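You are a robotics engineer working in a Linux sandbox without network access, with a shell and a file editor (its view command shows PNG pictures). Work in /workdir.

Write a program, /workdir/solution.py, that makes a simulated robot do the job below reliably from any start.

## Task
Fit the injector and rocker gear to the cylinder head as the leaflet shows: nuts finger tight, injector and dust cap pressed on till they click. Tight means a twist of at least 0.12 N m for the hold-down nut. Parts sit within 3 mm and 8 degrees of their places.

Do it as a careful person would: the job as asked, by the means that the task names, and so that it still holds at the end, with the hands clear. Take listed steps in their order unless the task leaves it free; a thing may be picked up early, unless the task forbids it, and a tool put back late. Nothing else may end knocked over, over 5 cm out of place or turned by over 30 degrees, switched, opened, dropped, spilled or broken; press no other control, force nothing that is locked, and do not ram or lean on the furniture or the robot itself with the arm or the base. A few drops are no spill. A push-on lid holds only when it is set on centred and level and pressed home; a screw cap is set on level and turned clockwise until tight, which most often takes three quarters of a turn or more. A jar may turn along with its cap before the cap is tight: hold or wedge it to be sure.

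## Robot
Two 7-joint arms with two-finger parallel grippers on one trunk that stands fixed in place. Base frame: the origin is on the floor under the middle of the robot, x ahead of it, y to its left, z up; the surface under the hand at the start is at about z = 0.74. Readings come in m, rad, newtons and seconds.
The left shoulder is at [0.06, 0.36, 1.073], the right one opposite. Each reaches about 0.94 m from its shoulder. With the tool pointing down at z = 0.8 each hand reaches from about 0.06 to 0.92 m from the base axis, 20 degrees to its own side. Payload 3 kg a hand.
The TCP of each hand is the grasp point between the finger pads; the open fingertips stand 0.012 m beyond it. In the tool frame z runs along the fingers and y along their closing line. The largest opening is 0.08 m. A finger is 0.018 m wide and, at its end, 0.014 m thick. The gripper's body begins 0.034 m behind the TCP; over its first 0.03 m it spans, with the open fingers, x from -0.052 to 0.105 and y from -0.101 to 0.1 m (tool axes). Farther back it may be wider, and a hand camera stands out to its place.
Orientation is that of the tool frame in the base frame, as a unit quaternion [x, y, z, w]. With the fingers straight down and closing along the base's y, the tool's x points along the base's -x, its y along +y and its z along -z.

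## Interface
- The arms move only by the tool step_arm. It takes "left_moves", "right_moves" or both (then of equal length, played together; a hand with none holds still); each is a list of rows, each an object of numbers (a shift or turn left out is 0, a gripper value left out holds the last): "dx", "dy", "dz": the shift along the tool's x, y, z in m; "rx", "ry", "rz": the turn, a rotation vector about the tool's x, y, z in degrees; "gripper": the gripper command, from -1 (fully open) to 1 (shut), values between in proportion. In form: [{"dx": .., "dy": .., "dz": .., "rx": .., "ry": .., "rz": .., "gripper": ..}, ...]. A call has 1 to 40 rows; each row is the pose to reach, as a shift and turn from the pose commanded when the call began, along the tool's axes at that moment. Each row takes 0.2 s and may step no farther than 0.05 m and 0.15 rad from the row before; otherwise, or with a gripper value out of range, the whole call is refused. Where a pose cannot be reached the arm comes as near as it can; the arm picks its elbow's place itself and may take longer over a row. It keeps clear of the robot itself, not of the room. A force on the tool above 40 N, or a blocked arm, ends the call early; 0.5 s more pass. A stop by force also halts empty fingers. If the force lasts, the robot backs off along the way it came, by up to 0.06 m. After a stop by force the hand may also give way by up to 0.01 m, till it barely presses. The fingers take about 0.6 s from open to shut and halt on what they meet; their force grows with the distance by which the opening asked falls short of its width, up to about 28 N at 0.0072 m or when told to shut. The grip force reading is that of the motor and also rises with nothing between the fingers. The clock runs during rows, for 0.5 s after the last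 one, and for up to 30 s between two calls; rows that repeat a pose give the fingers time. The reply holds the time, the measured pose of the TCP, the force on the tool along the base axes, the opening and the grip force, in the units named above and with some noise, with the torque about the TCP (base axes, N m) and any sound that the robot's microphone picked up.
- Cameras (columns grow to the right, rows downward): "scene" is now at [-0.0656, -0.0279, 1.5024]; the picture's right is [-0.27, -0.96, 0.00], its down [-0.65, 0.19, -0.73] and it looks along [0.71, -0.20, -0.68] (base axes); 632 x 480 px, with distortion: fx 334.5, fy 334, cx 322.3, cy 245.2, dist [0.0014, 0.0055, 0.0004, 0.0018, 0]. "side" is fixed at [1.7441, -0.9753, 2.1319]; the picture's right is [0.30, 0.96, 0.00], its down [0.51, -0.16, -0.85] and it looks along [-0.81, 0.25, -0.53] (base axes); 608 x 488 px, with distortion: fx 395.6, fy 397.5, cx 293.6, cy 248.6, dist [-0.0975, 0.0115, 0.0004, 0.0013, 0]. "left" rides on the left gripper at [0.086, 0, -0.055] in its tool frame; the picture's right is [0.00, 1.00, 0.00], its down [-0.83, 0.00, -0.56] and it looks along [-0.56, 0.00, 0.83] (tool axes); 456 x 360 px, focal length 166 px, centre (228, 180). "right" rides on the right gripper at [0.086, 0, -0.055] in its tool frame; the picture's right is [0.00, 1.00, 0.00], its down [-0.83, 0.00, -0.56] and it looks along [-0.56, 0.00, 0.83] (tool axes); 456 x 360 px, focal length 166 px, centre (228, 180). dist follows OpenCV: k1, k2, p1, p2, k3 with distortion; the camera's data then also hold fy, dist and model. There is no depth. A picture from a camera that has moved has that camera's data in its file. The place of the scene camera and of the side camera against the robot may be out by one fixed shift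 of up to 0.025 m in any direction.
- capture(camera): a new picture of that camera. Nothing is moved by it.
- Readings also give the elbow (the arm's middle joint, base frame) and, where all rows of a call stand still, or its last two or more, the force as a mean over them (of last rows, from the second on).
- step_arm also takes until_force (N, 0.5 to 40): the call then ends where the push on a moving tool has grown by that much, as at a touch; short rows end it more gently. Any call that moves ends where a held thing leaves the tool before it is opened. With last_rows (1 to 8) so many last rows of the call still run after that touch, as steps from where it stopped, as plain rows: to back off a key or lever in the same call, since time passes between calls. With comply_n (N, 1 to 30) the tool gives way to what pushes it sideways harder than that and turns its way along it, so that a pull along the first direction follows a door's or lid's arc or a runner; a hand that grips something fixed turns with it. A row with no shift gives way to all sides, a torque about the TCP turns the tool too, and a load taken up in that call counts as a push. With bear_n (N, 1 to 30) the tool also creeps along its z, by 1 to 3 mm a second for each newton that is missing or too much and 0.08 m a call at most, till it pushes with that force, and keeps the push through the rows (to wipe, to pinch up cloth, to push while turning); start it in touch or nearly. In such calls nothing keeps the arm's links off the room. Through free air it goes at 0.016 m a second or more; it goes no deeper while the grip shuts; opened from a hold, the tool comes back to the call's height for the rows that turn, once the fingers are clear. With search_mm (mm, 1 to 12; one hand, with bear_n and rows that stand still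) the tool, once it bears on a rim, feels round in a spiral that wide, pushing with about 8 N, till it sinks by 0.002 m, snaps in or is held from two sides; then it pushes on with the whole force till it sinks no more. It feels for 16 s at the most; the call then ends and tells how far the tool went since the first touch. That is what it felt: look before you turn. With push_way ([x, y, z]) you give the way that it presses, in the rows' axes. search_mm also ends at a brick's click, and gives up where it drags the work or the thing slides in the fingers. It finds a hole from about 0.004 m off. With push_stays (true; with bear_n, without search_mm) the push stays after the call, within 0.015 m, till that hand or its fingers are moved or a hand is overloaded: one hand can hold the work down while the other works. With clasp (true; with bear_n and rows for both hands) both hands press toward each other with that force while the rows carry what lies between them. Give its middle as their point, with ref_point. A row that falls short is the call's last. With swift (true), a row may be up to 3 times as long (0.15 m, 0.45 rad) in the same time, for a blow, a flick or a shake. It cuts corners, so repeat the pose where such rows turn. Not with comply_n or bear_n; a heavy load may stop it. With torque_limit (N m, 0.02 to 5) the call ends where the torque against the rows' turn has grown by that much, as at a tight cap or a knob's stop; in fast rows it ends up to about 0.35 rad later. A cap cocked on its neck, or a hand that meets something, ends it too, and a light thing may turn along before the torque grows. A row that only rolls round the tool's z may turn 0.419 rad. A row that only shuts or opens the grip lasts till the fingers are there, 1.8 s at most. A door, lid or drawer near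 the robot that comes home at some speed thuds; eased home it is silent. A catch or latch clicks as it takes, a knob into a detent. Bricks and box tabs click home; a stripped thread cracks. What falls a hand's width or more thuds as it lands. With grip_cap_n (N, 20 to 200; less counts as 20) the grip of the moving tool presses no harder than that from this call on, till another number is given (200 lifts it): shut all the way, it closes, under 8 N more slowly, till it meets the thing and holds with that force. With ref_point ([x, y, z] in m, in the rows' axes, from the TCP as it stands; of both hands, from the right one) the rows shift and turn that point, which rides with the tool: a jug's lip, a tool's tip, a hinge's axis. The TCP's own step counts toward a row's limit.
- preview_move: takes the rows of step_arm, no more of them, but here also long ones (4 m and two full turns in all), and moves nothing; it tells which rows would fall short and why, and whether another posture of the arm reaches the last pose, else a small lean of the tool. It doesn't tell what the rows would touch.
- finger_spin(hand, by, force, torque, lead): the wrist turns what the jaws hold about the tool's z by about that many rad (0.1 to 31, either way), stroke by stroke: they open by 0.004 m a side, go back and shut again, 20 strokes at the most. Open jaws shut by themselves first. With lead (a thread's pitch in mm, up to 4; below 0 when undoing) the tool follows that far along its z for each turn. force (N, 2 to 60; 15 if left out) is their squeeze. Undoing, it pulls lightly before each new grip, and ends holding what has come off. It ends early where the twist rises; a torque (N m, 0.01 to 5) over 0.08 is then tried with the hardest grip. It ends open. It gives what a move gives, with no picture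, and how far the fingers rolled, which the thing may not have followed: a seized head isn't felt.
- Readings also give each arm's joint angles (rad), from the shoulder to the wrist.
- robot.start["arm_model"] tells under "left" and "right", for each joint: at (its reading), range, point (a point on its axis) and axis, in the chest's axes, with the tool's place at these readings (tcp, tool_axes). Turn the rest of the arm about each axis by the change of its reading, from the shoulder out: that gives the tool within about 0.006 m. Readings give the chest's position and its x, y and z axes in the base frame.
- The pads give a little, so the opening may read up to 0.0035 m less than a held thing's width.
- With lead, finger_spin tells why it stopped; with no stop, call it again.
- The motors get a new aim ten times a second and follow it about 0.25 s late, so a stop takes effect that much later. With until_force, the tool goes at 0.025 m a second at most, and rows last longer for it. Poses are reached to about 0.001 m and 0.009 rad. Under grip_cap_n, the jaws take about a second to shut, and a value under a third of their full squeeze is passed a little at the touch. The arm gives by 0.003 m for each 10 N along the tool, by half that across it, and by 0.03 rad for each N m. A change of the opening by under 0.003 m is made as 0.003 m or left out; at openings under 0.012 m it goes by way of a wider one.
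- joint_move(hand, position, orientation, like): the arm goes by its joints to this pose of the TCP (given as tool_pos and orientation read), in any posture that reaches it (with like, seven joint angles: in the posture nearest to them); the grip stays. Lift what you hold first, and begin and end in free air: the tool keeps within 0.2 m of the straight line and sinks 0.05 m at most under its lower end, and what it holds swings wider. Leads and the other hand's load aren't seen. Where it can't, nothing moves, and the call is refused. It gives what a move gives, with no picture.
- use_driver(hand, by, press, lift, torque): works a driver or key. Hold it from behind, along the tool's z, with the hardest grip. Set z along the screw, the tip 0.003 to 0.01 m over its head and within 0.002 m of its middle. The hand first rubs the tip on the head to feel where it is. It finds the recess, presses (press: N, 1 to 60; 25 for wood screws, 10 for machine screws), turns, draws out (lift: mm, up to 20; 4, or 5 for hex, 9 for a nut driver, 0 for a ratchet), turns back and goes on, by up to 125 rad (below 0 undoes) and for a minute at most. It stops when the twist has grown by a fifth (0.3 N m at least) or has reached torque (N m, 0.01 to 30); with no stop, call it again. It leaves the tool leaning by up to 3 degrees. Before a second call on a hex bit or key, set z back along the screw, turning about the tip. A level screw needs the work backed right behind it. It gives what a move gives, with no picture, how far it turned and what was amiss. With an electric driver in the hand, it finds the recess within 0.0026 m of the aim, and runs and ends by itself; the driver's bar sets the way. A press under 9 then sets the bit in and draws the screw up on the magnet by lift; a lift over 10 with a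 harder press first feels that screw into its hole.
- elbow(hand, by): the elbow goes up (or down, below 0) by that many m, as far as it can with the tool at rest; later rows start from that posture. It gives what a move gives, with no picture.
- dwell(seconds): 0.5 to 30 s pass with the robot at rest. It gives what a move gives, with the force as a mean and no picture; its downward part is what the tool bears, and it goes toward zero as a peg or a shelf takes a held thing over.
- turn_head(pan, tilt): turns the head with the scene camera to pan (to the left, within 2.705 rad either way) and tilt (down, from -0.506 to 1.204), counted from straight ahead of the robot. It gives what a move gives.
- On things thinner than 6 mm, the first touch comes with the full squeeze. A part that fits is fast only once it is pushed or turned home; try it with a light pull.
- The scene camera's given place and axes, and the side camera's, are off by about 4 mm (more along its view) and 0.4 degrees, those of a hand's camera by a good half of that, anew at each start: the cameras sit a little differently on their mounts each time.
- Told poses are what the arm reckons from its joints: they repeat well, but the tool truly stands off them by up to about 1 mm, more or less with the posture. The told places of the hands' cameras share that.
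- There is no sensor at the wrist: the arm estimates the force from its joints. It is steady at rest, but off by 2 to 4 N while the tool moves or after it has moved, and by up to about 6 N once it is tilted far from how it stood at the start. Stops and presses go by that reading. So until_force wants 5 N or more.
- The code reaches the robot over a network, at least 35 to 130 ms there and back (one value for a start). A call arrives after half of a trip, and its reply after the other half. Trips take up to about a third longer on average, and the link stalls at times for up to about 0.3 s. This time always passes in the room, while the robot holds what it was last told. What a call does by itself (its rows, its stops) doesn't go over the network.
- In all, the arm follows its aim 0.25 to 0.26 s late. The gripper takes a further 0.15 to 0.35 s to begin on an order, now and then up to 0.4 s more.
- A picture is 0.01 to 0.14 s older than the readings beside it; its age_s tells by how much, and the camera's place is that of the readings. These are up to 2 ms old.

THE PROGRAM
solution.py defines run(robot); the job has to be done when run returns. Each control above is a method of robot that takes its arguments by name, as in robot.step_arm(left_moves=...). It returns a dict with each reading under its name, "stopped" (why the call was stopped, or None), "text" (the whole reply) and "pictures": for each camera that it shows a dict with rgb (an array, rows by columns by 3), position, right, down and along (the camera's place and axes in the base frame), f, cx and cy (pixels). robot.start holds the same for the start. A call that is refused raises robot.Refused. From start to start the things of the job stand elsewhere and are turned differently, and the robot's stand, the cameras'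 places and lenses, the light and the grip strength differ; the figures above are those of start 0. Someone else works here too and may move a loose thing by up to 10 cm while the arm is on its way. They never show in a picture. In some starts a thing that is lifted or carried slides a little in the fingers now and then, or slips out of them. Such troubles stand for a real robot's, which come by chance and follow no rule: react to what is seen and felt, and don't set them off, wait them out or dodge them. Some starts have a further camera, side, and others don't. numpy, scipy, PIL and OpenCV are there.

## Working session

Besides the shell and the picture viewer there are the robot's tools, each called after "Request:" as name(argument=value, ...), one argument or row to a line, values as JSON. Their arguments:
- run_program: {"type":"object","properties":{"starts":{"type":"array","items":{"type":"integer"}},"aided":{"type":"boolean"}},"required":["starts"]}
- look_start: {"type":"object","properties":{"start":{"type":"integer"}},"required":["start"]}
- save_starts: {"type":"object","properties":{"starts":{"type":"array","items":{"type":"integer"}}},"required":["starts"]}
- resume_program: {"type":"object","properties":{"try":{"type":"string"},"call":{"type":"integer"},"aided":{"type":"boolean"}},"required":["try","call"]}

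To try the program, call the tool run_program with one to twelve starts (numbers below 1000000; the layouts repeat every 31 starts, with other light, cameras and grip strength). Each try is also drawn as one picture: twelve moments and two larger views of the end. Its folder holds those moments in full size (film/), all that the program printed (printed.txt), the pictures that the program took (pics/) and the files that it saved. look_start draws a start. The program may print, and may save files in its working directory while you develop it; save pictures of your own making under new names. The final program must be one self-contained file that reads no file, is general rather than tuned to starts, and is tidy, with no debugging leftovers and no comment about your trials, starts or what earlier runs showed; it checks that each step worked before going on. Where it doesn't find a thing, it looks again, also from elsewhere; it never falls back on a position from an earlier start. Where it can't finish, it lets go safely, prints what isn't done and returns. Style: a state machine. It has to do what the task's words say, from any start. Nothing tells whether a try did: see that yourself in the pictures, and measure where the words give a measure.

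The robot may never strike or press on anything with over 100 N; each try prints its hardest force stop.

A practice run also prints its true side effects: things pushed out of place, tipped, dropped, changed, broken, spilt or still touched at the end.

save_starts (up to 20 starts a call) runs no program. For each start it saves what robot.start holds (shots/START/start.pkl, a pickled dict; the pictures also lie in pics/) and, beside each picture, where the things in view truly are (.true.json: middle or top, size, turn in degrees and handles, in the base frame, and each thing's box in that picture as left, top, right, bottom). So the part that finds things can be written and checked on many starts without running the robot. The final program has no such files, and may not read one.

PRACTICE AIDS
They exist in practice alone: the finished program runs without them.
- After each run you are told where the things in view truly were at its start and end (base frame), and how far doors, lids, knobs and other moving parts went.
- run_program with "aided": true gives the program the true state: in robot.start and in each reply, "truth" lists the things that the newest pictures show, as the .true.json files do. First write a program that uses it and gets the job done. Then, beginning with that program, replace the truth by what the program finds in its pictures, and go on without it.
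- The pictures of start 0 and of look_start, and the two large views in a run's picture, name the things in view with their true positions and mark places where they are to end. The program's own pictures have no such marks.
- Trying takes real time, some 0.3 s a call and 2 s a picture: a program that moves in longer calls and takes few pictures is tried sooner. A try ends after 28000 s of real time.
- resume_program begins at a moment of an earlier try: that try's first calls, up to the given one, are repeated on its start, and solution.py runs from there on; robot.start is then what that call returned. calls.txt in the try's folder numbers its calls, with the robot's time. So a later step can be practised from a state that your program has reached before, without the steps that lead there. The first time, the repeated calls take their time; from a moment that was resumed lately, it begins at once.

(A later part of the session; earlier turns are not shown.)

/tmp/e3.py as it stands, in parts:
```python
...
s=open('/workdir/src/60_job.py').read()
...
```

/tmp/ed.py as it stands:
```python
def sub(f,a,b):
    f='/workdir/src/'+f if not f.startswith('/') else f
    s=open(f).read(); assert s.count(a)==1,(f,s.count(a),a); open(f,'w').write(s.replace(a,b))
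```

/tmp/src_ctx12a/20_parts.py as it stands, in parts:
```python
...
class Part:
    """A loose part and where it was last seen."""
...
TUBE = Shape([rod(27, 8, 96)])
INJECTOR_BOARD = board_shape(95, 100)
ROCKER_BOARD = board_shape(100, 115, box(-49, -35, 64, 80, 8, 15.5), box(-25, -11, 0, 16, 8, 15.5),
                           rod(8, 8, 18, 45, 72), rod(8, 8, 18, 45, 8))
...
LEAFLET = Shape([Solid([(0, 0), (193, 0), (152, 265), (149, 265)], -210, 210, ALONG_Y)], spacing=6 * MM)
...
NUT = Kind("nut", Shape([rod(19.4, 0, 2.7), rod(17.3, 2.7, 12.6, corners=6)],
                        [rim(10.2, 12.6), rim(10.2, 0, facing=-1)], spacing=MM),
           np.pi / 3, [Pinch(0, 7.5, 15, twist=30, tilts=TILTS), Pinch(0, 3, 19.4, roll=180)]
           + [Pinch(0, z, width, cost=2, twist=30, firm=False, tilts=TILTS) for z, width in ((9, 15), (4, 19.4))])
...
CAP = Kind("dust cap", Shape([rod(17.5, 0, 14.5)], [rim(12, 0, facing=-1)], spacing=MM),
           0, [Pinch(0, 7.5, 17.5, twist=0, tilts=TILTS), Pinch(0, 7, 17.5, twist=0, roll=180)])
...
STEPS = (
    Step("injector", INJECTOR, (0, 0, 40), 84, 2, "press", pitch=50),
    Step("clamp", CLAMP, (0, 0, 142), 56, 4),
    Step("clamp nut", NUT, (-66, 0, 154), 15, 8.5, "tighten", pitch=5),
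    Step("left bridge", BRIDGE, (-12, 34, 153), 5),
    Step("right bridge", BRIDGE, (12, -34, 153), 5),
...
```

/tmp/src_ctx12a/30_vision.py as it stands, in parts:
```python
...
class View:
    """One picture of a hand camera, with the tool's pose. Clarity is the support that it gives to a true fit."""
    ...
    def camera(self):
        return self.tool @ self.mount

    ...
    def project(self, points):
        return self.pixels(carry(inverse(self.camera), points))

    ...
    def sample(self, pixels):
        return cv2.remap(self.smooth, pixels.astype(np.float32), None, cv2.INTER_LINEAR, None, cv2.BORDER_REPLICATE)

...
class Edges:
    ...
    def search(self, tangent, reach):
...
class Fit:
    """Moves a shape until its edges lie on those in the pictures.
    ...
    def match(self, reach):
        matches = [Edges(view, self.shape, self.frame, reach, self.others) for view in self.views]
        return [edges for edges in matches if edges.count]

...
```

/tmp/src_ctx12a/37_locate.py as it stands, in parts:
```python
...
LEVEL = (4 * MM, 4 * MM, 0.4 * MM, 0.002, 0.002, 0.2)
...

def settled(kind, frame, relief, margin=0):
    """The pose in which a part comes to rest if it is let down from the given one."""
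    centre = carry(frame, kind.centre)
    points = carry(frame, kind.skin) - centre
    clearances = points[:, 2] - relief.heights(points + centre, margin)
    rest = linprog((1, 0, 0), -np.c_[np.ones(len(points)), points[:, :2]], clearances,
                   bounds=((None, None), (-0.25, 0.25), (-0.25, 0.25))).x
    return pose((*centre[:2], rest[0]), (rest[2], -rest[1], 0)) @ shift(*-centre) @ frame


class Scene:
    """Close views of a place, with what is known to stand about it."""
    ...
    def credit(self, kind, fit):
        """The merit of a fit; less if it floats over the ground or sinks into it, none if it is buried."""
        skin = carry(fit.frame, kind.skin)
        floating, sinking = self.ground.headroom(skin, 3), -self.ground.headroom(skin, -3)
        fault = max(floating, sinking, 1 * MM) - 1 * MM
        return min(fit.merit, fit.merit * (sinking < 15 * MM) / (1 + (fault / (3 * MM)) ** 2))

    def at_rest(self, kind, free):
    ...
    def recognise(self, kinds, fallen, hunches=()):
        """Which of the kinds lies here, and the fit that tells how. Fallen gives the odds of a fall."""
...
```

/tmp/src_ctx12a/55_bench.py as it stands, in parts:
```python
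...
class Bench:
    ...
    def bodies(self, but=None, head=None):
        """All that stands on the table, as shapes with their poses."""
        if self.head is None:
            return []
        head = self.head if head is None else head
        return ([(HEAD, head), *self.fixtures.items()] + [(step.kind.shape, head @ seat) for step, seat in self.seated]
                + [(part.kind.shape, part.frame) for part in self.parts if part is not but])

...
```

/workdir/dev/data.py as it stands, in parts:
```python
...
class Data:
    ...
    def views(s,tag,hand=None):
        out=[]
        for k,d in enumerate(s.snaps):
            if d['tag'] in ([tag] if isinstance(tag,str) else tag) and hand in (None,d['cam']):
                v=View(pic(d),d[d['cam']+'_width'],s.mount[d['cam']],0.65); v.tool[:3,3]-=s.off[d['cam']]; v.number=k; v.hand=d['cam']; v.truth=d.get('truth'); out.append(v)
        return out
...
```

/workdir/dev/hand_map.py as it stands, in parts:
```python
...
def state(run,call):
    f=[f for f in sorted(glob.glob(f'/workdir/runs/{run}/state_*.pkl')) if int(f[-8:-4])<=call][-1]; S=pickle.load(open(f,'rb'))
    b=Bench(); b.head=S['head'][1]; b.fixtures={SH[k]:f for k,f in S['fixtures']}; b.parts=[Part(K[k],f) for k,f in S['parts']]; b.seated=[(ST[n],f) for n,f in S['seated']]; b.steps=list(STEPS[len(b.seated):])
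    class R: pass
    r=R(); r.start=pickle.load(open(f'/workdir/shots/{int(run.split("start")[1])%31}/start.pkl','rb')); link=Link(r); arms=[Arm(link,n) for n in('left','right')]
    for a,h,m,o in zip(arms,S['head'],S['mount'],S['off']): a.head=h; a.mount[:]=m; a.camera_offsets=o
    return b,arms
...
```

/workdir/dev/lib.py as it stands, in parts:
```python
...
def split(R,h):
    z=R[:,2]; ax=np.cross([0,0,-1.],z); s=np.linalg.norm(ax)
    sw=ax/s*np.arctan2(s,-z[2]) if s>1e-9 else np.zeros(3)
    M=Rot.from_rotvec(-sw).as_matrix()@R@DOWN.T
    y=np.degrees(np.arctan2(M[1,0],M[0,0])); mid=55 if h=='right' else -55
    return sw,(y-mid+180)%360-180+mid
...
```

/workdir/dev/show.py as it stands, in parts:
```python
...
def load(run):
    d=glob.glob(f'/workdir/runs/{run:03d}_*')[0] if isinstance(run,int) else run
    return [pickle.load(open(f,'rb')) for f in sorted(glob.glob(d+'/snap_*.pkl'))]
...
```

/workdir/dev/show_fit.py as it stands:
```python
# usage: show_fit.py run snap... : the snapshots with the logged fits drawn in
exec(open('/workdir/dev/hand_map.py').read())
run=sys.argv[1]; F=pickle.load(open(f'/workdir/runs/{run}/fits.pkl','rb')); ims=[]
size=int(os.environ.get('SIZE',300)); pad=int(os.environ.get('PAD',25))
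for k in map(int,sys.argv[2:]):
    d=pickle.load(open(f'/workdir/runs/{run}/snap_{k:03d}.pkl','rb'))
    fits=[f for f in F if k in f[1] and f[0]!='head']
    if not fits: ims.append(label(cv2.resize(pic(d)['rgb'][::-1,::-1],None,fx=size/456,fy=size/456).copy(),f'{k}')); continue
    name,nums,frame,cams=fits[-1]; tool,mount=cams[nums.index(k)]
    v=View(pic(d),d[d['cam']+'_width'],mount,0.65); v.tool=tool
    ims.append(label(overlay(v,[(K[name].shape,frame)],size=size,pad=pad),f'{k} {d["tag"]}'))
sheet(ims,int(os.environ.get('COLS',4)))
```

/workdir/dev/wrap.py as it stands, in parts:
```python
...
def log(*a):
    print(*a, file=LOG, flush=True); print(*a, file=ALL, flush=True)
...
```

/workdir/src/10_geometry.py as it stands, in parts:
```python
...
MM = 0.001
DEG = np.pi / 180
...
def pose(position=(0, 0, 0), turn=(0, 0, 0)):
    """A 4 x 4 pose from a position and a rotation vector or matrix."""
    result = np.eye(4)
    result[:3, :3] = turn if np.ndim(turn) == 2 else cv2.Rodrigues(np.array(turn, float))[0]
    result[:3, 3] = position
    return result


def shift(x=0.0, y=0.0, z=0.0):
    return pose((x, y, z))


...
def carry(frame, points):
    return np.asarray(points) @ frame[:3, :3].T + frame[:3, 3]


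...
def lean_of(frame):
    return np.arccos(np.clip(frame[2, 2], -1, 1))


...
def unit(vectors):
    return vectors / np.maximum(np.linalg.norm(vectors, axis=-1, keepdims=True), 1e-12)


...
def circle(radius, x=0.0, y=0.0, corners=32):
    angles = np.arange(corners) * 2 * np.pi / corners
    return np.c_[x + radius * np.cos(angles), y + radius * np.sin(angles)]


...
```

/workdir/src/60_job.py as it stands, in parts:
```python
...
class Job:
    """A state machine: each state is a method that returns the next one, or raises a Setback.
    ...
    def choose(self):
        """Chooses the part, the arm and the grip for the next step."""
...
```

```bash
cd /workdir && cat > /tmp/capdark.py <<'E'
exec(open('/workdir/dev/hand_map.py').read().split("def fk")[0])
rows=[]
for f in sorted(glob.glob('/workdir/runs/0[23]*/fits.pkl')):
    run=f.split('/')[-2]; 
    if int(run[:3])<28: continue
    F=pickle.load(open(f,'rb'))
    for name,nums,frame,cams in F:
        if name!='dust cap' or len(nums)!=2 or frame[2,3]>0.8: continue
        out=[]
        for k,(tool,mount) in zip(nums,cams):
            try: d=pickle.load(open(f'/workdir/runs/{run}/snap_{k:03d}.pkl','rb'))
            except FileNotFoundError: continue
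            v=View(pic(d),d[d['cam']+'_width'],mount,0.65); v.tool=tool
            for sign,z in ((-1,0),(1,14.5*MM)):
                face=frame@shift(z=z); facing=sign*face[:3,2]@unit(v.camera[:3,3]-face[:3,3])
                if facing>0.2:
                    inner,outer=(np.median(v.sample(v.project(carry(face,np.c_[circle(r*MM),np.zeros(32)]))[None])[0,:,:2].mean(1)) for r in (3,7.4))
                    out.append((sign,round(facing,2),round(inner/outer,2)))
                    rows.append((run,k,sign,facing,inner/outer,lean_of(frame)/DEG))
R=np.array([r[2:] for r in rows])
for sign in (1,-1):
    r=R[R[:,0]==sign]; print(sign,len(r),np.percentile(r[:,2],[0,2,10,50,90,98,100]))
for r in rows:
    if (r[2]==1 and r[4]<0.8) or (r[2]==-1 and r[4]>0.6): print(r[:3],np.round(r[3:],2))
E
python3 /tmp/capdark.py; cat /tmp/mc.txt
```

```text
1 304 [0.21 0.54 0.97 1.   1.02 1.05 1.12]
-1 42 [0.11 0.2  0.28 0.37 0.72 0.89 0.98]
('029_start207', 122, 1) [ 0.49  0.54 89.87]
('029_start207', 125, -1) [ 0.23  0.67 89.31]
('029_start207', 128, -1) [ 0.24  0.72 89.64]
('029_start238', 121, 1) [ 0.68  0.35 89.68]
('029_start238', 123, 1) [ 0.48  0.64 90.14]
('030_start227', 177, -1) [ 0.24  0.72 90.24]
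('031_start226', 263, -1) [ 0.29  0.71 89.7 ]
('031_start226', 267, -1) [ 0.26  0.82 89.79]
('031_start231', 218, -1) [ 0.21  0.7  90.22]
('032_start229', 277, -1) [ 0.6   0.65 90.  ]
('032_start229', 289, -1) [ 0.29  0.98 89.95]
('032_start229', 301, -1) [ 0.6   0.78 89.93]
('032_start229', 313, -1) [ 0.6   0.7  89.98]
('032_start240', 38, -1) [ 0.31  0.88 90.06]
('033_start302', 46, 1) [ 0.31  0.8  90.12]
('033_start302', 138, 1) [ 0.38  0.63 90.13]
('033_start302', 139, 1) [ 0.78  0.43 90.13]
('035_start324', 134, 1) [0.86 0.29 0.01]
('035_start324', 135, 1) [0.98 0.21 0.01]
('035_start324', 136, 1) [0.96 0.22 0.01]
('035_start324', 137, 1) [0.69 0.28 0.01]
```

```bash
cd /workdir && python3 - <<'E'
exec(open('/tmp/ed.py').read())
sub('37_locate.py','''def settled(kind''','''def odds_of_cap(views, frame):
    """Less than 1 if the cap's dark hole shows at the other end than it would in this pose."""
    doubt = 0
    for view, side in itertools.product(views, (1, -1)):
        end = frame @ shift(z=(1 + side) * CAP.size[2] / 2)
        facing = side * end[:3, 2] @ unit(view.camera[:3, 3] - end[:3, 3])
        rings = carry(end, [np.c_[circle(radius), np.zeros(32)] for radius in (3 * MM, 7.4 * MM)])
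        inner, outer = np.median(view.sample(view.project(rings))[..., 1], axis=1)
        doubt += side * max(facing - 0.2, 0) * (0.8 - inner / (outer + 1))
    return np.clip(1 - 4 * doubt, 0.5, 1)


def settled(kind''')
sub('37_locate.py','''        return min(fit.merit, fit.merit * (sinking < 15 * MM) / (1 + (fault / (3 * MM)) ** 2))
''','''        odds = (sinking < 15 * MM) * (odds_of_cap(self.views, fit.frame) if kind is CAP else 1)
        return min(fit.merit, fit.merit * odds / (1 + (fault / (3 * MM)) ** 2))
''')
E
./build.sh dev/wrap.py; cat > /tmp/capre.py <<'E'
exec(open('/workdir/dev/hand_map.py').read().split("def fk")[0])
import re
for f in sorted(glob.glob('/workdir/runs/0[23]*/fits.pkl')):
    run=f.split('/')[-2]
    if int(run[:3])<29: continue
    F=pickle.load(open(f,'rb')); call=0
    for l in open(f'/workdir/runs/{run}/log.txt'):
        m=re.match(r'== .*#(\d+) t=',l)
        if m: call=int(m[1])
        m=re.match(r'  recognise dust cap v\[(\d+), (\d+)\]',l)
        if not m: continue
        nums=[int(m[1]),int(m[2])]; name,_,frame,cams=[x for x in F if x[1]==nums and x[0]=='dust cap'][0]
        if lean_of(frame)<0.1 and run!='035_start324' and nums[0]%5: continue
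        b,arms=state(run,max(call,60)); views=[]
        for k,(tool,mount) in zip(nums,cams):
            d=pickle.load(open(f'/workdir/runs/{run}/snap_{k:03d}.pkl','rb')); v=View(pic(d),d[d['cam']+'_width'],mount,0.65); v.tool=tool; views.append(v)
        mid=carry(frame,CAP.shape.middle); b.parts=[p for p in b.parts if np.linalg.norm(p.middle-mid)>0.015 and p.kind is not CAP]
        kind,fit=Scene(views,mid,b.bodies()).recognise((NUT,CAP),0.9)
        ang=np.degrees(np.arccos(np.clip(fit.frame[:3,2]@frame[:3,2],-1,1)))
        print(run,nums,kind.name,f'lean {lean_of(frame)/DEG:.0f}->{lean_of(fit.frame)/DEG:.0f} axis {ang:.0f} odds {odds_of_cap(views,frame):.2f}->{odds_of_cap(views,fit.frame):.2f} cert {fit.certainty:.2f}',flush=True)
E
python3 /tmp/capre.py; cat /tmp/mc.txt
```

```text
2307 solution.py
029_start207 [32, 33] dust cap lean 91->91 axis 0 odds 1.00->1.00 cert 1.01
029_start207 [125, 126] dust cap lean 89->89 axis 0 odds 1.00->1.00 cert 0.84
029_start222 [40, 41] dust cap lean 0->0 axis 0 odds 1.00->1.00 cert 1.19
029_start236 [30, 31] dust cap lean 0->0 axis 0 odds 1.00->1.00 cert 1.17
029_start238 [34, 35] dust cap lean 82->82 axis 0 odds 1.00->1.00 cert 0.88
029_start238 [126, 127] dust cap lean 90->90 axis 0 odds 1.00->1.00 cert 1.01
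030_start227 [164, 165] dust cap lean 180->180 axis 0 odds 1.00->1.00 cert 1.02
030_start227 [170, 171] dust cap lean 180->180 axis 0 odds 1.00->1.00 cert 1.12
030_start227 [176, 177] dust cap lean 90->90 axis 0 odds 1.00->1.00 cert 1.00
031_start226 [261, 262] dust cap lean 90->90 axis 0 odds 1.00->1.00 cert 1.09
031_start226 [265, 266] dust cap lean 89->90 axis 2 odds 1.00->1.00 cert 0.91
031_start226 [271, 272] dust cap lean 90->90 axis 0 odds 1.00->1.00 cert 1.03
031_start231 [32, 33] dust cap lean 90->90 axis 0 odds 1.00->1.00 cert 1.25
031_start231 [221, 222] dust cap lean 179->179 axis 0 odds 1.00->1.00 cert 1.05
031_start231 [227, 228] dust cap lean 90->90 axis 0 odds 1.00->1.00 cert 0.95
032_start224 [209, 210] nut lean 90->0 axis 90 odds 1.00->0.50 cert 0.73
032_start229 [276, 277] dust cap lean 90->90 axis 0 odds 1.00->1.00 cert 0.72
032_start229 [288, 289] dust cap lean 90->90 axis 0 odds 0.95->0.95 cert 0.82
032_start229 [300, 301] dust cap lean 90->90 axis 0 odds 1.00->1.00 cert 0.67
032_start229 [312, 313] dust cap lean 90->90 axis 0 odds 1.00->1.00 cert 0.70
032_start230 [88, 89] nut lean 90->103 axis 83 odds 0.85->0.99 cert 0.92
032_start239 [269, 270] dust cap lean 89->89 axis 0 odds 1.00->1.00 cert 1.06
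032_start239 [275, 276] dust cap lean 0->0 axis 0 odds 1.00->1.00 cert 1.12
032_start240 [38, 39] dust cap lean 90->90 axis 179 odds 0.99->1.00 cert 0.92
032_start240 [154, 155] dust cap lean 90->90 axis 0 odds 1.00->1.00 cert 1.03
032_start240 [160, 161] dust cap lean 0->0 axis 0 odds 1.00->1.00 cert 1.05
033_start301 [40, 41] dust cap lean 0->0 axis 0 odds 1.00->1.00 cert 1.11
033_start302 [46, 47] dust cap lean 90->90 axis 179 odds 0.98->1.00 cert 0.86
033_start302 [153, 154] dust cap lean 180->180 axis 0 odds 1.00->1.00 cert 0.92
033_start302 [159, 160] dust cap lean 91->91 axis 0 odds 1.00->1.00 cert 1.20
033_start302 [165, 166] dust cap lean 0->0 axis 0 odds 1.00->1.00 cert 1.22
033_start308 [60, 61] dust cap lean 0->0 axis 0 odds 1.00->1.00 cert 1.18
034_start374 [50, 51] dust cap lean 0->0 axis 0 odds 1.00->1.00 cert 1.05
035_start313 [40, 41] dust cap lean 4->0 axis 4 odds 1.00->1.00 cert 1.09
035_start315 [275, 276] dust cap lean 0->0 axis 0 odds 1.00->1.00 cert 1.02
035_start317 [139, 140] nut lean 90->103 axis 92 odds 1.00->1.00 cert 1.00
035_start324 [34, 35] dust cap lean 90->90 axis 0 odds 1.00->1.00 cert 1.05
035_start324 [129, 130] dust cap lean 179->179 axis 0 odds 1.00->1.00 cert 1.01
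035_start324 [134, 135] dust cap lean 0->180 axis 180 odds 0.50->1.00 cert 1.06
035_start324 [146, 147] dust cap lean 180->180 axis 0 odds 1.00->1.00 cert 0.93
035_start324 [152, 153] dust cap lean 90->90 axis 0 odds 1.00->1.00 cert 0.95
035_start324 [158, 159] dust cap lean 0->0 axis 0 odds 1.00->1.00 cert 0.98
6 LEFT dust cap x6 (763,23) nut x7 (756,72)   151s
```

```bash
cd /workdir; ps aux | grep t_rake3 | head -3 | cut -c1-150; cat /tmp/mc.txt; grep -B8 -A12 "v\[139, 140\]" runs/035_start317/log.txt | cut -c1-190; SIZE=260 PAD=15 COLS=4 python3 dev/show_fit.py 035_start317 139 140 141 142
```

```text
agent    21630  0.0  0.0   4320  2648 ?        S    22:31   0:00 grep t_rake3
6 LEFT dust cap x6 (763,23) nut x7 (756,72)   151s
1 LEFT nut x5 (810,141)   45s
  follow d=0.4 nut v[137, 138] sup 0.51 moved [-0.1 -0.   0.3][ 0.  -0.3 -0.1] at [489.   67.  750.3] lean 102 
== pick [right rocker nut] #603 t=1304 cpu=245 mb=251 pic 139
  #605 t=1307 step_a l n=7 {'until_force': 12} pos=[507.7  90.6 758.5] F=[2.3, 0.7, 1.8] w=80.1 g=0.1  
  #606 t=1309 step_a l n=1  pos=[507.7  90.5 758.5] F=[2.0, 1.0, 0.5] w=0.0 g=29.0  
  EXC Setback('the nut is not in the fingers')
== recover [right rocker nut] #606 t=1309 cpu=245 mb=251 pic 139
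  #607 t=1310 step_a l n=1  pos=[507.7  90.5 758.6] F=[2.1, 0.9, 0.6] w=23.0 g=0.0  
== find_again [right rocker nut] #608 t=1311 cpu=245 mb=251 pic 139
  recognise dust cap v[139, 140] sup 0.33 moved [-0.  -0.1 -0.4][-0.1 -0.  -1.2] at [478.8  82.2 748.4] lean 90 
== survey [right rocker nut] #615 t=1323 cpu=248 mb=251 pic 141
== find_parts [right rocker nut] #647 t=1370 cpu=249 mb=251 pic 151
  recognise nut v[151, 152] sup 0.55 moved [-0.1  0.  -0.1][ 0.3 -0.6 -1.6] at [466.2  87.6 749.9] lean 102 
== choose [right rocker nut] #654 t=1383 cpu=252 mb=251 pic 153
== inspect [right rocker nut] #654 t=1383 cpu=258 mb=251 pic 153 plan left cost 20.4 pitch 78 x 0 depth -1.0 open 35 seat False lean 24
  follow d=1.1 nut v[153, 154] sup 0.61 moved [-0.1 -0.   0.7][-0.1  0.5  0.2] at [466.7  87.9 750.8] lean 103 
== pick [right rocker nut] #662 t=1407 cpu=259 mb=251 pic 155
  #666 t=1412 step_a l n=6 {'until_force': 12} pos=[475.9  90.5 761.3] F=[0.6, 0.2, 0.1] w=34.7 g=0.1  
  #667 t=1412 step_a l n=1  pos=[476.3  90.7 762.5] F=[0.8, -0.3, 1.9] w=13.9 g=39.4  
  see_held nut v[155] sup 0.37  change [ 0.1  0.1 -0.1][ 0.   0.8 -0. ] 
== set_down [right rocker nut] #670 t=1415 cpu=259 mb=251 pic 156
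  see_held nut v[156] sup 0.58 SLID change [-3.7  0.5 -2.5][-0.3 19.6  0.1] 
```

View /workdir/view/a.png

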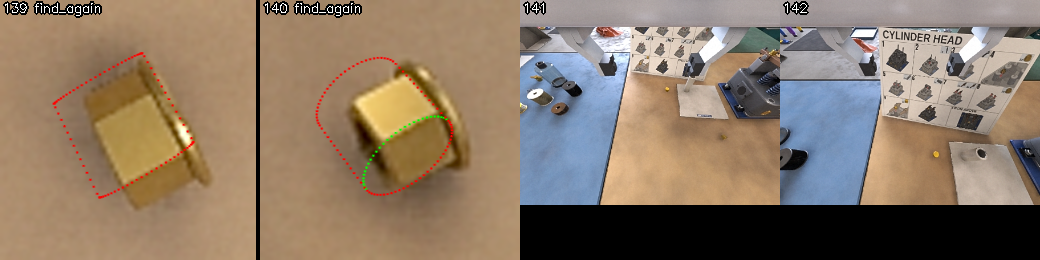

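```bash
cd /workdir && ls dev/*.py | tr '\n' ' '; cat build.sh; cat dev/resume*.py 2>/dev/null | head -30
```

```text
dev/aid1.py dev/chaos.py dev/closeups.py dev/collect.py dev/core0.py dev/data.py dev/hand_map.py dev/lib.py dev/m_all.py dev/m_head.py dev/m_head2.py dev/m_parts.py dev/measure.py dev/misseat.py dev/mk_layouts.py dev/ortho.py dev/probe.py dev/recal.py dev/sep.py dev/show.py dev/show_fit.py dev/small.py dev/stats.py dev/t_a.py dev/t_atlas.py dev/t_b.py dev/t_bend.py dev/t_c.py dev/t_d.py dev/t_det.py dev/t_det2.py dev/t_fa.py dev/t_fall.py dev/t_fb.py dev/t_fg.py dev/t_fit.py dev/t_fix.py dev/t_held.py dev/t_iso.py dev/t_lead.py dev/t_leaf.py dev/t_loc.py dev/t_loc3.py dev/t_map.py dev/t_nut0.py dev/t_nut1.py dev/t_nut2.py dev/t_nut3.py dev/t_plan.py dev/t_r2.py dev/t_rake.py dev/t_rake2.py dev/t_rake3.py dev/t_rec.py dev/t_strand.py dev/t_swivel.py dev/t_top.py dev/t_tube.py dev/t_why.py dev/t_why2.py dev/t_why3.py dev/t_yel.py dev/tri.py dev/truth_all.py dev/truthpose.py dev/wrap.py dev/x_unwind.py #!/bin/bash
# usage: build.sh [dev files...]  -> solution.py
cd /workdir; cat src/*.py "$@" > solution.py; python3 -c "import ast;ast.parse(open('solution.py').read())" && wc -l solution.py
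```

```bash
cd /workdir && cat > dev/mk_resume.py <<'E'
# mk_resume.py RUN CALL [steps to do] -> /tmp/resume.py, a patch that restores the logged state and goes on with choose
import sys,glob,base64
run,call=sys.argv[1],int(sys.argv[2]); n=int(sys.argv[3]) if len(sys.argv)>3 else 99
f=[f for f in sorted(glob.glob(f'/workdir/runs/{run}/state_*.pkl')) if int(f[-8:-4])<=call][-1]
open('/tmp/resume.py','w').write(f'''
def run(robot):
    import base64
    S=pickle.loads(base64.b64decode({base64.b64encode(open(f,'rb').read())!r}))
    K={{s.kind.name:s.kind for s in STEPS}}; SH=dict(LEAFLET=LEAFLET,TUBE=TUBE,A=INJECTOR_BOARD,B=ROCKER_BOARD); ST={{s.name:s for s in STEPS}}
    job=Job(robot); JOB[0]=job; b=job.bench
    b.head=S['head'][1]; b.fixtures={{SH[k]:f for k,f in S['fixtures']}}; b.parts=[Part(K[k],f) for k,f in S['parts']]; b.seated=[(ST[n],f) for n,f in S['seated']]; b.steps=list(STEPS[len(b.seated):])
    for a,h,m,o in zip(job.arms,S['head'],S['mount'],S['off']): a.head=h; a.mount[:]=m; a.camera_offsets=o
    done=len(b.seated); choose=job.choose
    def limited():
        return job.finish if len(b.seated)>=done+{n} else choose()
    job.choose=limited
    def first():
        del job.survey
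        return job.choose
    job.survey=first
    job.run()
''')
print(f)
E
python3 dev/mk_resume.py 035_start321 549 1 && ./build.sh dev/wrap.py /tmp/resume.py
```

```text
/workdir/runs/035_start321/state_0549.pkl
2324 solution.py
```

Request:
resume_program(
  try="035_start321",
  call=552,
)

```text
start 321: the program ran to its end; ended at 1175 s after 37 calls; force stops 0; side effects: none; picture: runs/036_start321/film.png
truly, at the start (base frame, m): injector clamp middle [0.769, 0.405, 0.746], turned -19.0 degrees; valve bridge middle [0.607, -0.318, 0.755], turned -59.0 degrees; long rocker arm middle [0.834, -0.147, 0.759], turned 66.0 degrees; valve bridge middle [0.457, -0.129, 0.747], turned 45.0 degrees; short rocker arm middle [0.723, -0.4, 0.755], turned 89.0 degrees; rocker pedestal middle [0.507, -0.229, 0.761], turned -90.0 degrees; new injector middle [0.666, 0.356, 0.831], turned -89.0 degrees; dust cap middle [0.433, 0.295, 0.748], turned -131.0 degrees; hold-down nut middle [0.789, 0.228, 0.747], turned 29.0 degrees; hold-down nut middle [0.46, 0.096, 0.747], turned 16.0 degrees; hold-down nut middle [0.654, 0.207, 0.754], turned -114.0 degrees; head kit board middle [0.697, -0.229, 0.749], turned -98.0 degrees; head kit board middle [0.618, 0.299, 0.788], turned -89.0 degrees
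truly, at the end (base frame, m): injector clamp middle [0.61, 0.04, 0.888], turned -90.0 degrees; valve bridge middle [0.627, 0.074, 0.9], turned -90.0 degrees; long rocker arm middle [0.689, 0.073, 0.915], turned -90.0 degrees; valve bridge middle [0.652, 0.006, 0.9], turned -90.0 degrees; short rocker arm middle [0.702, 0.006, 0.915], turned -89.0 degrees; rocker pedestal middle [0.716, 0.039, 0.883], turned 90.0 degrees; new injector middle [0.64, 0.04, 0.859], turned -120.0 degrees; dust cap middle [0.433, 0.295, 0.748], turned -131.0 degrees; hold-down nut middle [0.789, 0.228, 0.747], turned 29.0 degrees; hold-down nut middle [0.46, 0.096, 0.747], turned 16.0 degrees; hold-down nut middle [0.574, 0.04, 0.9], turned -50.0 degrees
Not done: left rocker nut, right rocker nut, dust cap
```

```bash
cd /workdir && head -14 runs/036_start321/all.txt | cut -c1-250; cat /tmp/mc.txt
```

```text
== choose [short rocker] #0 t=1119 cpu=1 mb=100 pic 0
== inspect [short rocker] #0 t=1119 cpu=5 mb=146 pic 0 plan right cost 0.8 pitch 0 x 0 depth 3.2 open 44 seat True lean 0
    #1 t=1123.8 r n=4 last=[15.8, 0.6, -175.2, -7.9, -12.9, -0.8, 0] pos=[724.1  39.2 986.7] F=[-0.8, -0.2, 0.6] w=44.0 q=[0.522, 1.325, 0.084, 0.126, -0.033, 1.745, 0.55]
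  #2 t=1127 joint_ r n=0 {'position': [0.58, -0.55, 1.25], 'orientation': [0, 1, 0, 0], 'like': [0, -0.3, 0, 2, 0, 1.3, 0]} pos=[ 578.8 -550.3 1250.1] F=[-1.2, 0.1, 0.2] w=44.0 g=0.2  
    #3 t=1130.6 r n=14 last=[-178.4, 151.0, 404.4, -0.1, 0.2, 1.0, -0.1] pos=[ 758.3 -399.3  845.2] F=[-1.9, -0.3, 0.8] w=44.0 q=[-0.119, 0.738, 0.075, 1.576, -0.072, 0.833, 0.005]
    #6 t=1133.2 r n=4 last=[50.0, 0.0, 50.0, -0.0, 0.0, -0.0, -0.1] pos=[ 708.2 -398.1  796.3] F=[-1.5, -0.8, 1.2] w=44.0 q=[-0.122, 0.7, 0.068, 1.803, -0.077, 0.642, 0.01]
  follow d=0.6 short rocker v[0, 1] sup 0.46 moved [-0.  -0.   0.1][ 0. -0.  0.] at [ 708.3 -399.1  740.1] lean 0 
== pick [short rocker] #8 t=1134 cpu=6 mb=146 pic 2
    #9 t=1135.4 r n=1 last=[0.6, 0.1, -0.0, -0.0, 0.0, 0.0, 0] pos=[ 706.7 -397.8  795.4] F=[-1.3, -0.3, 0.6] w=44.0 q=[-0.122, 0.698, 0.068, 1.808, -0.077, 0.642, 0.012]
    #10 t=1136.2 r n=1 last=[-1.0, -0.8, -0.4, -0.1, -0.1, -0.1, 0] pos=[ 708.9 -399.1  796.1] F=[-1.7, 0.8, 0.7] w=44.0 q=[-0.124, 0.702, 0.068, 1.799, -0.077, 0.646, 0.009]
    #11 t=1136.9 r n=1 last=[0.4, -0.0, 0.0, -0.1, -0.1, -0.1, 0] pos=[ 707.6 -399.5  795.8] F=[-1.8, 0.4, 0.9] w=44.0 q=[-0.134, 0.7, 0.075, 1.803, -0.072, 0.644, -0.007]
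  #12 t=1139 step_a r n=8 {'until_force': 12} pos=[ 707.8 -398.4  758.7] F=[-0.9, -1.8, 2.0] w=44.0 g=0.0  
  #13 t=1141 step_a r n=1  pos=[ 707.6 -398.4  758.9] F=[-1.3, -1.3, 2.2] w=33.2 g=26.1  
    #14 t=1141.8 r n=3 last=[-0.0, 0.0, -30.0, -0.0, -0.0, -0.0, 0] pos=[ 707.5 -399.2  788.7] F=[-2.4, -0.2, -1.0] w=33.2 q=[-0.131, 0.712, 0.073, 1.806, -0.072, 0.623, -0.005]
6 LEFT dust cap x6 (763,23) nut x7 (756,72)   151s
1 LEFT nut x5 (810,141)   45s
2 RIGHT bridge x5 (825,-224)   55s
14 RIGHT nut x5 (764,-173)   100s
22 LEFT nut x7 (726,84)   62s
26 RIGHT bridge x2 (924,-245) dust cap x3 (750,66)   59s
6 LEFT dust cap x6 (770,15) nut x6 (780,78)   138s
1 LEFT nut x5 (798,137)   45s
2 RIGHT bridge x4 (852,-201)   57s
14 RIGHT nut x4 (779,-188)   98s
22 LEFT nut x6 (745,70)   73s
26 RIGHT bridge x3 (910,-258) dust cap x3 (747,72)   62s
```

```bash
cd /workdir && grep -E "recognise|^== (survey|find|choose|inspect|recover|put)|EXC|follow" runs/035_start315/log.txt | cut -c1-175 | head -120 | awk 'NR<=62'
```

```text
== survey [injector] #0 t=0 cpu=0 mb=103 pic 0
== find_parts [injector] #66 t=112 cpu=28 mb=217 pic 20
  follow d=1.6 injector v[0, 1, 2, 3] sup 0.46 moved [ 0.9 -0.5 -1.1][ 0.7 -0.1  0. ] at [690.4 295.7 750.7] lean 1 
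  recognise pedestal v[20, 21] sup 0.33 moved [ 0.3  0.6 -0. ][-0.  -0.1 -0.2] at [ 850.8 -335.2  740. ] lean 0 
  recognise pedestal v[22, 23] sup 0.35 moved [ 1.  -1.7  0.1][ 0.  -0.  -0.3] at [ 849.1 -333.1  740.1] lean 0 
  recognise pedestal v[24, 25] sup 0.34 moved [-1.1 -0.2  0.1][-0.   0.   0.5] at [ 849.4 -333.   740.1] lean 0 
  recognise nothing at [ 727.4 -414.5  769.4]
  recognise clamp v[28, 29] sup 0.48 moved [-0.   0.1 -0.2][ 0.   0.  -0.1] at [696.6 394.1 739.8] lean 0 
  recognise long rocker v[30, 31] sup 0.45 moved [ 0.  -0.  -0.1][ 0.2 -0.2  0. ] at [ 723.9 -471.9  740.8] lean 5 
  recognise short rocker v[32, 33] sup 0.40 moved [-0.1 -0.5 -0.2][0.  0.  0.4] at [ 796.5 -131.8  739.8] lean 0 
  recognise short rocker v[34, 35] sup 0.43 moved [ 0.1 -1.9  0.1][ 0.   0.  -0.1] at [ 796.4 -131.8  740.1] lean 0 
  recognise nothing at [457.4 -24.5 747.1]
  recognise bridge v[38, 39] sup 0.40 moved [-1.   1.6  0.1][ 0.   0.  -0.2] at [ 455.6 -329.7  740.1] lean 0 
  recognise nothing at [672.4 248.  755.1]
  recognise dust cap v[42, 43] sup 0.70 moved [0.  0.  0.2][ 0.  -0.  -0.3] at [674.2 248.4 748. ] lean 0 
  recognise nut v[44, 45] sup 0.36 moved [-0.1 -0.1 -0. ][-0.  -0.   0.2] at [500.6  45.5 740. ] lean 0 
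  recognise nut v[46, 47] sup 0.40 moved [-0.2 -0.3 -0.1][-0.  0.  1.] at [444.2  83.6 739.9] lean 0 
  recognise nut v[48, 49] sup 0.45 moved [ 0.4 -0.  -0.1][-0.  -0.   7.5] at [678.8 121.2 739.9] lean 0 
== survey [injector] #168 t=328 cpu=79 mb=221 pic 50
== find_parts [injector] #205 t=386 cpu=86 mb=221 pic 60
  recognise pedestal v[60, 61] sup 0.33 moved [-0.2  0.6 -0.3][0.  0.  0.1] at [ 849.5 -333.2  740.1] lean 0 
  recognise pedestal v[62, 63] sup 0.35 moved [1.3 1.1 0.1][ 0.  -0.   0.6] at [ 848.6 -333.3  740.5] lean 0 
  recognise pedestal v[64, 65] sup 0.32 moved [-1.  -0.3 -0.1][-0.   0.   0.3] at [ 849.5 -332.8  739.9] lean 0 
  recognise pedestal v[66, 67] sup 0.37 moved [ 0.7 -1.5 -0.1][-0.  -4.9 -0.2] at [266.7 623.2 783. ] lean 175 
  recognise pedestal v[68, 69] sup 0.38 moved [-0.  -0.1 -0. ][0. 0. 0.] at [ 851.4 -334.9  740. ] lean 0 
  recognise pedestal v[70, 71] sup 0.32 moved [-0.3  0.5 -0.2][ 0. -0.  0.] at [ 849.5 -333.3  740.1] lean 0 
  recognise pedestal v[72, 73] sup 0.39 moved [-3.9  0.  -3. ][-0.8  0.1  4.7] at [ 214.4 -516.6  777.9] lean 105 
  recognise pedestal v[74, 75] sup 0.28 moved [-0.2 -0.9  1.5][-0.1 -0.7  0.2] at [ 229.6 -504.1  792.8] lean 90 
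  EXC Setback('the right arm did not get there (it fell short)')
== recover [injector] #261 t=560 cpu=165 mb=221 pic 76
== choose [injector] #261 t=560 cpu=165 mb=221 pic 76
== inspect [injector] #261 t=560 cpu=186 mb=230 pic 76 plan left cost 0.0 pitch 0 x 0 depth 3.2 open 31 seat True lean 0
  follow d=1.2 injector v[76, 77] sup 0.57 moved [ 0.5 -0.9 -0.4][-0.1  0.1  0. ] at [689.8 294.2 751.4] lean 0 
  EXC Setback('the left arm did not get there (stopped in row 5 (left hand): the held thing left the tool; the commanded pose is now the measured one)')
== recover [injector] #275 t=605 cpu=187 mb=230 pic 78
== find_again [injector] #277 t=607 cpu=187 mb=230 pic 78
  recognise nothing at [690.1 294.8 891.9]
== survey [injector] #283 t=614 cpu=191 mb=230 pic 80
== find_parts [injector] #318 t=664 cpu=197 mb=230 pic 90
  follow d=2.9 injector v[80, 81, 82, 83] sup 0.46 moved [-0.  -1.4  0.2][-1.1  0.2  0. ] at [689.7 292.  752.2] lean 1 
  recognise pedestal v[90, 91] sup 0.32 moved [-0.2 -0.2  0. ][-0.1 -0.   0.8] at [ 851.5 -334.5  740.1] lean 0 
  recognise pedestal v[92, 93] sup 0.36 moved [ 2.  -0.5  0.1][ 0.  -0.   0.2] at [ 848.9 -333.3  740.4] lean 0 
  recognise pedestal v[94, 95] sup 0.32 moved [-0.9 -0.4 -0.2][-0.  -0.   0.3] at [ 849.6 -333.2  739.8] lean 0 
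  recognise pedestal v[96, 97] sup 0.37 moved [ 0.1 -0.1 -1.3][-0.3  0.9  0.1] at [238.2 167.6 790.1] lean 90 
  recognise nothing at [372.4  10.5 769.4]
  recognise pedestal v[100, 101] sup 0.28 moved [ 2.   0.2 -1.5][ 1.1  0.5 -1.5] at [1043.4  613.9  740.1] lean 4 
  recognise pedestal v[102, 103] sup 0.34 moved [1.4 0.2 0.1][-0.   0.   0.4] at [1033.9  651.9  740.1] lean 0 
  recognise pedestal v[104, 105] sup 0.37 moved [-0.5 -0.   0.5][ 4.3  3.1 -0.4] at [996.6 613.3 745. ] lean 7 
  recognise bridge v[106, 107] sup 0.46 moved [-0.   0.2 -0.2][-0.   0.   0.1] at [367.1  -1.6 739.8] lean 0 
== choose [injector] #381 t=838 cpu=275 mb=230 pic 108
== inspect [injector] #381 t=838 cpu=331 mb=251 pic 108 plan left cost 0.0 pitch 0 x 0 depth 3.2 open 31 seat True lean 0
  follow d=1.3 injector v[108, 109] sup 0.55 moved [-0.4 -0.6 -0.3][-0.3  0.3 -0. ] at [689.1 293.9 751.6] lean 0 
  EXC Setback('the left arm did not get there (stopped in row 6 (left hand): the held thing left the tool; the commanded pose is now the measured one)')
== recover [injector] #393 t=884 cpu=331 mb=251 pic 110
== find_again [injector] #395 t=886 cpu=331 mb=251 pic 110
  recognise injector v[110, 111] sup 0.26 moved [0.1 0.3 0.1][6.2 4.6 1.7] at [770.1 176.  765.3] lean 97 
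  recognise injector v[112, 113] sup 0.21 moved [-0.2 -0.1  0.5][ 3.9 -2.9 -0.8] at [722.4 355.5 768.7] lean 86 
== survey [injector] #408 t=906 cpu=342 mb=251 pic 114
== find_parts [injector] #443 t=958 cpu=348 mb=251 pic 124
  follow d=1.8 injector v[114, 115, 116, 117] sup 0.50 moved [-0.3  0.8 -0.2][ 0.7  0.2 -0. ] at [650.2 315.2 751.7] lean 1 
== choose [injector] #443 t=958 cpu=348 mb=251 pic 124
== inspect [injector] #443 t=958 cpu=401 mb=253 pic 124 plan left cost 0.0 pitch 0 x 0 depth 3.2 open 31 seat True lean 0
```

```bash
cd /workdir && grep clarity runs/035_start315/log.txt; SIZE=300 PAD=25 COLS=4 python3 dev/show_fit.py 035_start315 20 21 22 23 66 72 96 104; grep -E "recognise|^== (survey|find|choose|inspect|recover|put)|EXC|follow" runs/035_start315/log.txt | cut -c1-175 | grep -A16 -m1 "choose \[pedestal"; sed -n '/== pick \[injector\] #387\|== inspect \[injector\] #381/,/== find_again/p' runs/035_start315/all.txt | cut -c1-220
```

```text
  clarity [np.float64(0.5), np.float64(0.52)]
== choose [pedestal] #639 t=1464 cpu=446 mb=253 pic 163
  EXC Setback('no pedestal can be gripped where it lies')
== recover [pedestal] #639 t=1464 cpu=499 mb=253 pic 163
== choose [pedestal] #639 t=1464 cpu=499 mb=253 pic 163
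== survey [pedestal] #639 t=1464 cpu=499 mb=253 pic 163
== find_parts [pedestal] #673 t=1543 cpu=501 mb=253 pic 173
  recognise pedestal v[173, 174] sup 0.33 moved [-0.2 -0.2 -0.1][-0.1 -0.   0.9] at [ 851.6 -334.4  739.9] lean 0 
  recognise pedestal v[175, 176] sup 0.34 moved [-0.1 -0.3  0.6][ 0.   0.  -0.2] at [ 848.7 -333.   740.6] lean 0 
  recognise pedestal v[177, 178] sup 0.31 moved [0.5 1.  0.1][-0.  -0.  -0.1] at [ 849.1 -333.8  740.1] lean 0 
  recognise nothing at [ 727.4 -414.5  769.4]
  recognise pedestal v[181, 182] sup 0.31 moved [ 2.7  0.3 -0.9][ 0.3 -1.8  1.8] at [997.3 612.  746.7] lean 6 
  recognise pedestal v[183, 184] sup 0.35 moved [-0.7  0.1  0.6][0.5 4.8 0.3] at [1010.1  658.2  745.1] lean 6 
== survey [pedestal] #715 t=1616 cpu=515 mb=253 pic 185
== find_parts [pedestal] #748 t=1663 cpu=516 mb=253 pic 195
  recognise pedestal v[195, 196] sup 0.32 moved [-0.5 -0.4 -0.1][-0.1 -0.   0.5] at [ 851.5 -334.5  739.9] lean 0 
  recognise pedestal v[197, 198] sup 0.35 moved [0.9 0.9 0.2][0.  0.  0.8] at [ 849.  -333.4  740.5] lean 0 
  recognise pedestal v[199, 200] sup 0.32 moved [-0.6 -0.4  0.3][-0.1 -0.   0.4] at [ 851.2 -334.7  740.3] lean 0 
== inspect [injector] #381 t=838 cpu=331 mb=251 pic 108 plan left cost 0.0 pitch 0 x 0 depth 3.2 open 31 seat True lean 0
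    #382 t=871.2 l n=15 last=[333.6, 347.5, -67.7, 5.2, -19.5, -29.7, 0.2] pos=[715.1 251.9 985.5] F=[-0.1, 1.0, 1.8] w=31.0 q=[0.115, 0.431, 0.056, 1.7, -0.031, 1.014, -0.86]
    #385 t=874.0 l n=4 last=[50.0, -0.0, 50.0, 0.0, 0.0, 0.0, 0.2] pos=[689.4 294.7 936. ] F=[-0.8, 0.8, 2.2] w=31.0 q=[0.101, 0.403, 0.003, 1.878, -0.005, 0.859, -0.935]
  follow d=1.3 injector v[108, 109] sup 0.55 moved [-0.4 -0.6 -0.3][-0.3  0.3 -0. ] at [689.1 293.9 751.6] lean 0 
== pick [injector] #387 t=875 cpu=331 mb=251 pic 110
    #388 t=876.2 l n=1 last=[-0.2, 0.1, 0.1, 0.4, -0.1, -0.0, 0] pos=[690.6 294.3 935.5] F=[-0.7, 0.2, 2.3] w=31.0 q=[0.098, 0.41, 0.005, 1.868, 0.0, 0.869, -0.942]
    #389 t=877.0 l n=1 last=[0.4, -0.2, -0.2, -0.0, -0.1, 0.0, 0] pos=[690.4 294.4 935.5] F=[-0.8, 0.3, 2.4] w=31.0 q=[0.098, 0.41, 0.005, 1.868, 0.0, 0.871, -0.942]
    #390 t=877.9 l n=1 last=[0.3, -0.1, -0.2, -0.0, -0.1, 0.0, 0] pos=[689.2 295.1 936.8] F=[-0.5, 0.6, 2.2] w=31.0 q=[0.098, 0.405, 0.005, 1.873, 0.0, 0.871, -0.944]
  #391 t=881 step_a l n=11 {'until_force': 12} pos=[690.  294.9 885.7] F=[-1.0, 0.1, 0.8] w=31.0 g=0.0  
  #392 t=882 step_a l n=1  pos=[689.8 294.8 885.9] F=[-0.7, -0.1, 1.1] w=19.8 g=39.6  
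  #393 t=884 step_a l n=7  pos=[689.5 295.2 967.3] F=[0.9, 0.9, 1.5] w=0.0 g=30.8  stopped in row 6 (left hand): the held thing left the tool; the commanded pose is now the measured one
  EXC Setback('the left arm did not get there (stopped in row 6 (left hand): the held thing left the tool; the commanded pose is now the measured one)')
== recover [injector] #393 t=884 cpu=331 mb=251 pic 110
  #394 t=885 step_a l n=1  pos=[689.3 295.4 967.3] F=[0.8, 1.0, 1.2] w=27.1 g=0.1  
    #395 t=886.5 l n=4 last=[-0.2, -0.0, -59.0, -0.0, -0.0, 0.0, 0] pos=[ 689.5  295.8 1025.9] F=[-0.2, 0.4, 0.2] w=27.1 q=[0.087, 0.291, 0.016, 1.798, -0.003, 1.051, -0.941]
== find_again [injector] #395 t=886 cpu=331 mb=251 pic 110
```

View /workdir/view/a.png

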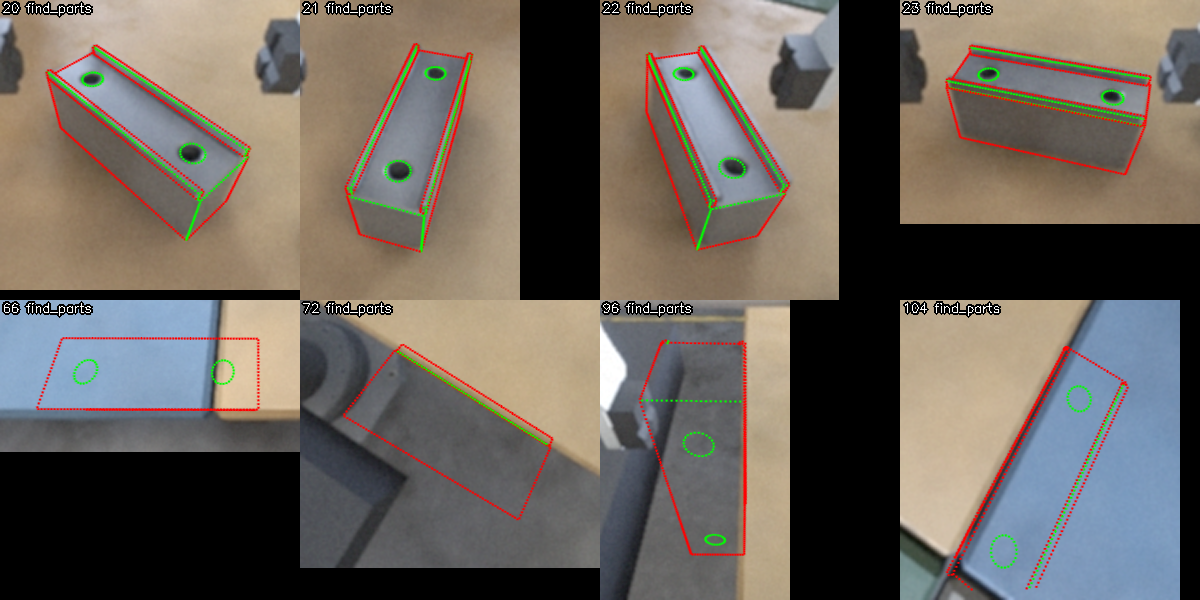

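```bash
cd /workdir && cat > /tmp/certs.py <<'E'
exec(open('/workdir/dev/hand_map.py').read().split("def fk")[0])
import re
L=pickle.load(open('/workdir/dev/layouts.pkl','rb')); rows=[]
for f in sorted(glob.glob('/workdir/runs/03[0-5]*/fits.pkl')):
    run=f.split('/')[-2]; s=int(run.split('start')[1])%31
    F=pickle.load(open(f,'rb')); txt=open(f'/workdir/runs/{run}/log.txt').read()
    m=re.search(r'clarity \[np.float64\((.*?)\), np.float64\((.*?)\)',txt)
    if not m: continue
    cl=dict(left=float(m[1]),right=float(m[2]))
    for l in txt.split('\n'):
        if l.startswith('== pick'): break
        m=re.match(r'  recognise (.*?) v\[(\d+), (\d+)\]',l)
        if not m: continue
        nums=[int(m[2]),int(m[3])]; name,_,frame,cams=[x for x in F if x[1]==nums and x[0]==m[1]][0]; views=[]
        for k,(tool,mount) in zip(nums,cams):
            d=pickle.load(open(f'/workdir/runs/{run}/snap_{k:03d}.pkl','rb')); v=View(pic(d),d[d['cam']+'_width'],mount,cl[d['cam']]); v.tool=tool; views.append(v)
        kind=K[name]; fit=Fit(kind.shape,frame,views,LEVEL,())
        mid=carry(frame,kind.shape.middle); dist=min(np.linalg.norm(mid-carry(fr,kind.shape.middle)) for n,fr in L[s][2] if n==name)
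        rows.append((run,nums[0],name,fit.certainty,fit.support,dist*1000,lean_of(frame)/DEG,views[0].clarity,mid))
pickle.dump(rows,open('/tmp/certs.pkl','wb'))
for name in K:
    r=[x for x in rows if x[2]==name]
    if not r: continue
    t=np.array([x[3] for x in r if x[5]<4]); print(name,len(t),'true',np.percentile(t,[0,3,10,50,90]),'others',sorted([(round(x[3],2),round(x[5])) for x in r if x[5]>=4],reverse=True)[:14])
E
python3 /tmp/certs.py | sed 's/np.float64//g'
```

```text
clamp 51 true [0.81 0.87 0.91 1.   1.06] others [((1.09), 52)]
nut 159 true [0.57 0.63 0.73 0.86 0.95] others [((0.91), 81), ((0.91), 62), ((0.85), 81)]
bridge 113 true [0.56 0.59 0.67 0.8  0.92] others [((0.81), 98), ((0.8), 55), ((0.69), 80), ((0.51), 660), ((0.46), 538), ((0.38), 97), ((0.36), 182), ((0.3), 108), ((0.27), 533), ((0.25), 118), ((0.23), 350), ((0.22), 107), ((0.21), 110), ((0.2), 108)]
pedestal 84 true [0.5  0.56 0.6  0.75 0.85] others [((0.88), 97), ((0.84), 59), ((0.52), 904), ((0.48), 643), ((0.43), 868), ((0.38), 372), ((0.34), 640), ((0.23), 73), ((0.22), 1122), ((0.2), 57), ((0.14), 1048)]
long rocker 83 true [0.51 0.65 0.68 0.76 0.94] others [((0.48), 284), ((0.47), 7), ((0.46), 9), ((0.43), 4), ((0.38), 13), ((0.38), 5), ((0.36), 5), ((0.36), 5), ((0.28), 297), ((0.27), 300), ((0.2), 106)]
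short rocker 74 true [0.6  0.62 0.65 0.78 0.95] others [((0.49), 280), ((0.45), 213), ((0.41), 215), ((0.31), 125)]
dust cap 52 true [0.68 0.91 0.98 1.11 1.27] others [((1.11), 84)]
```

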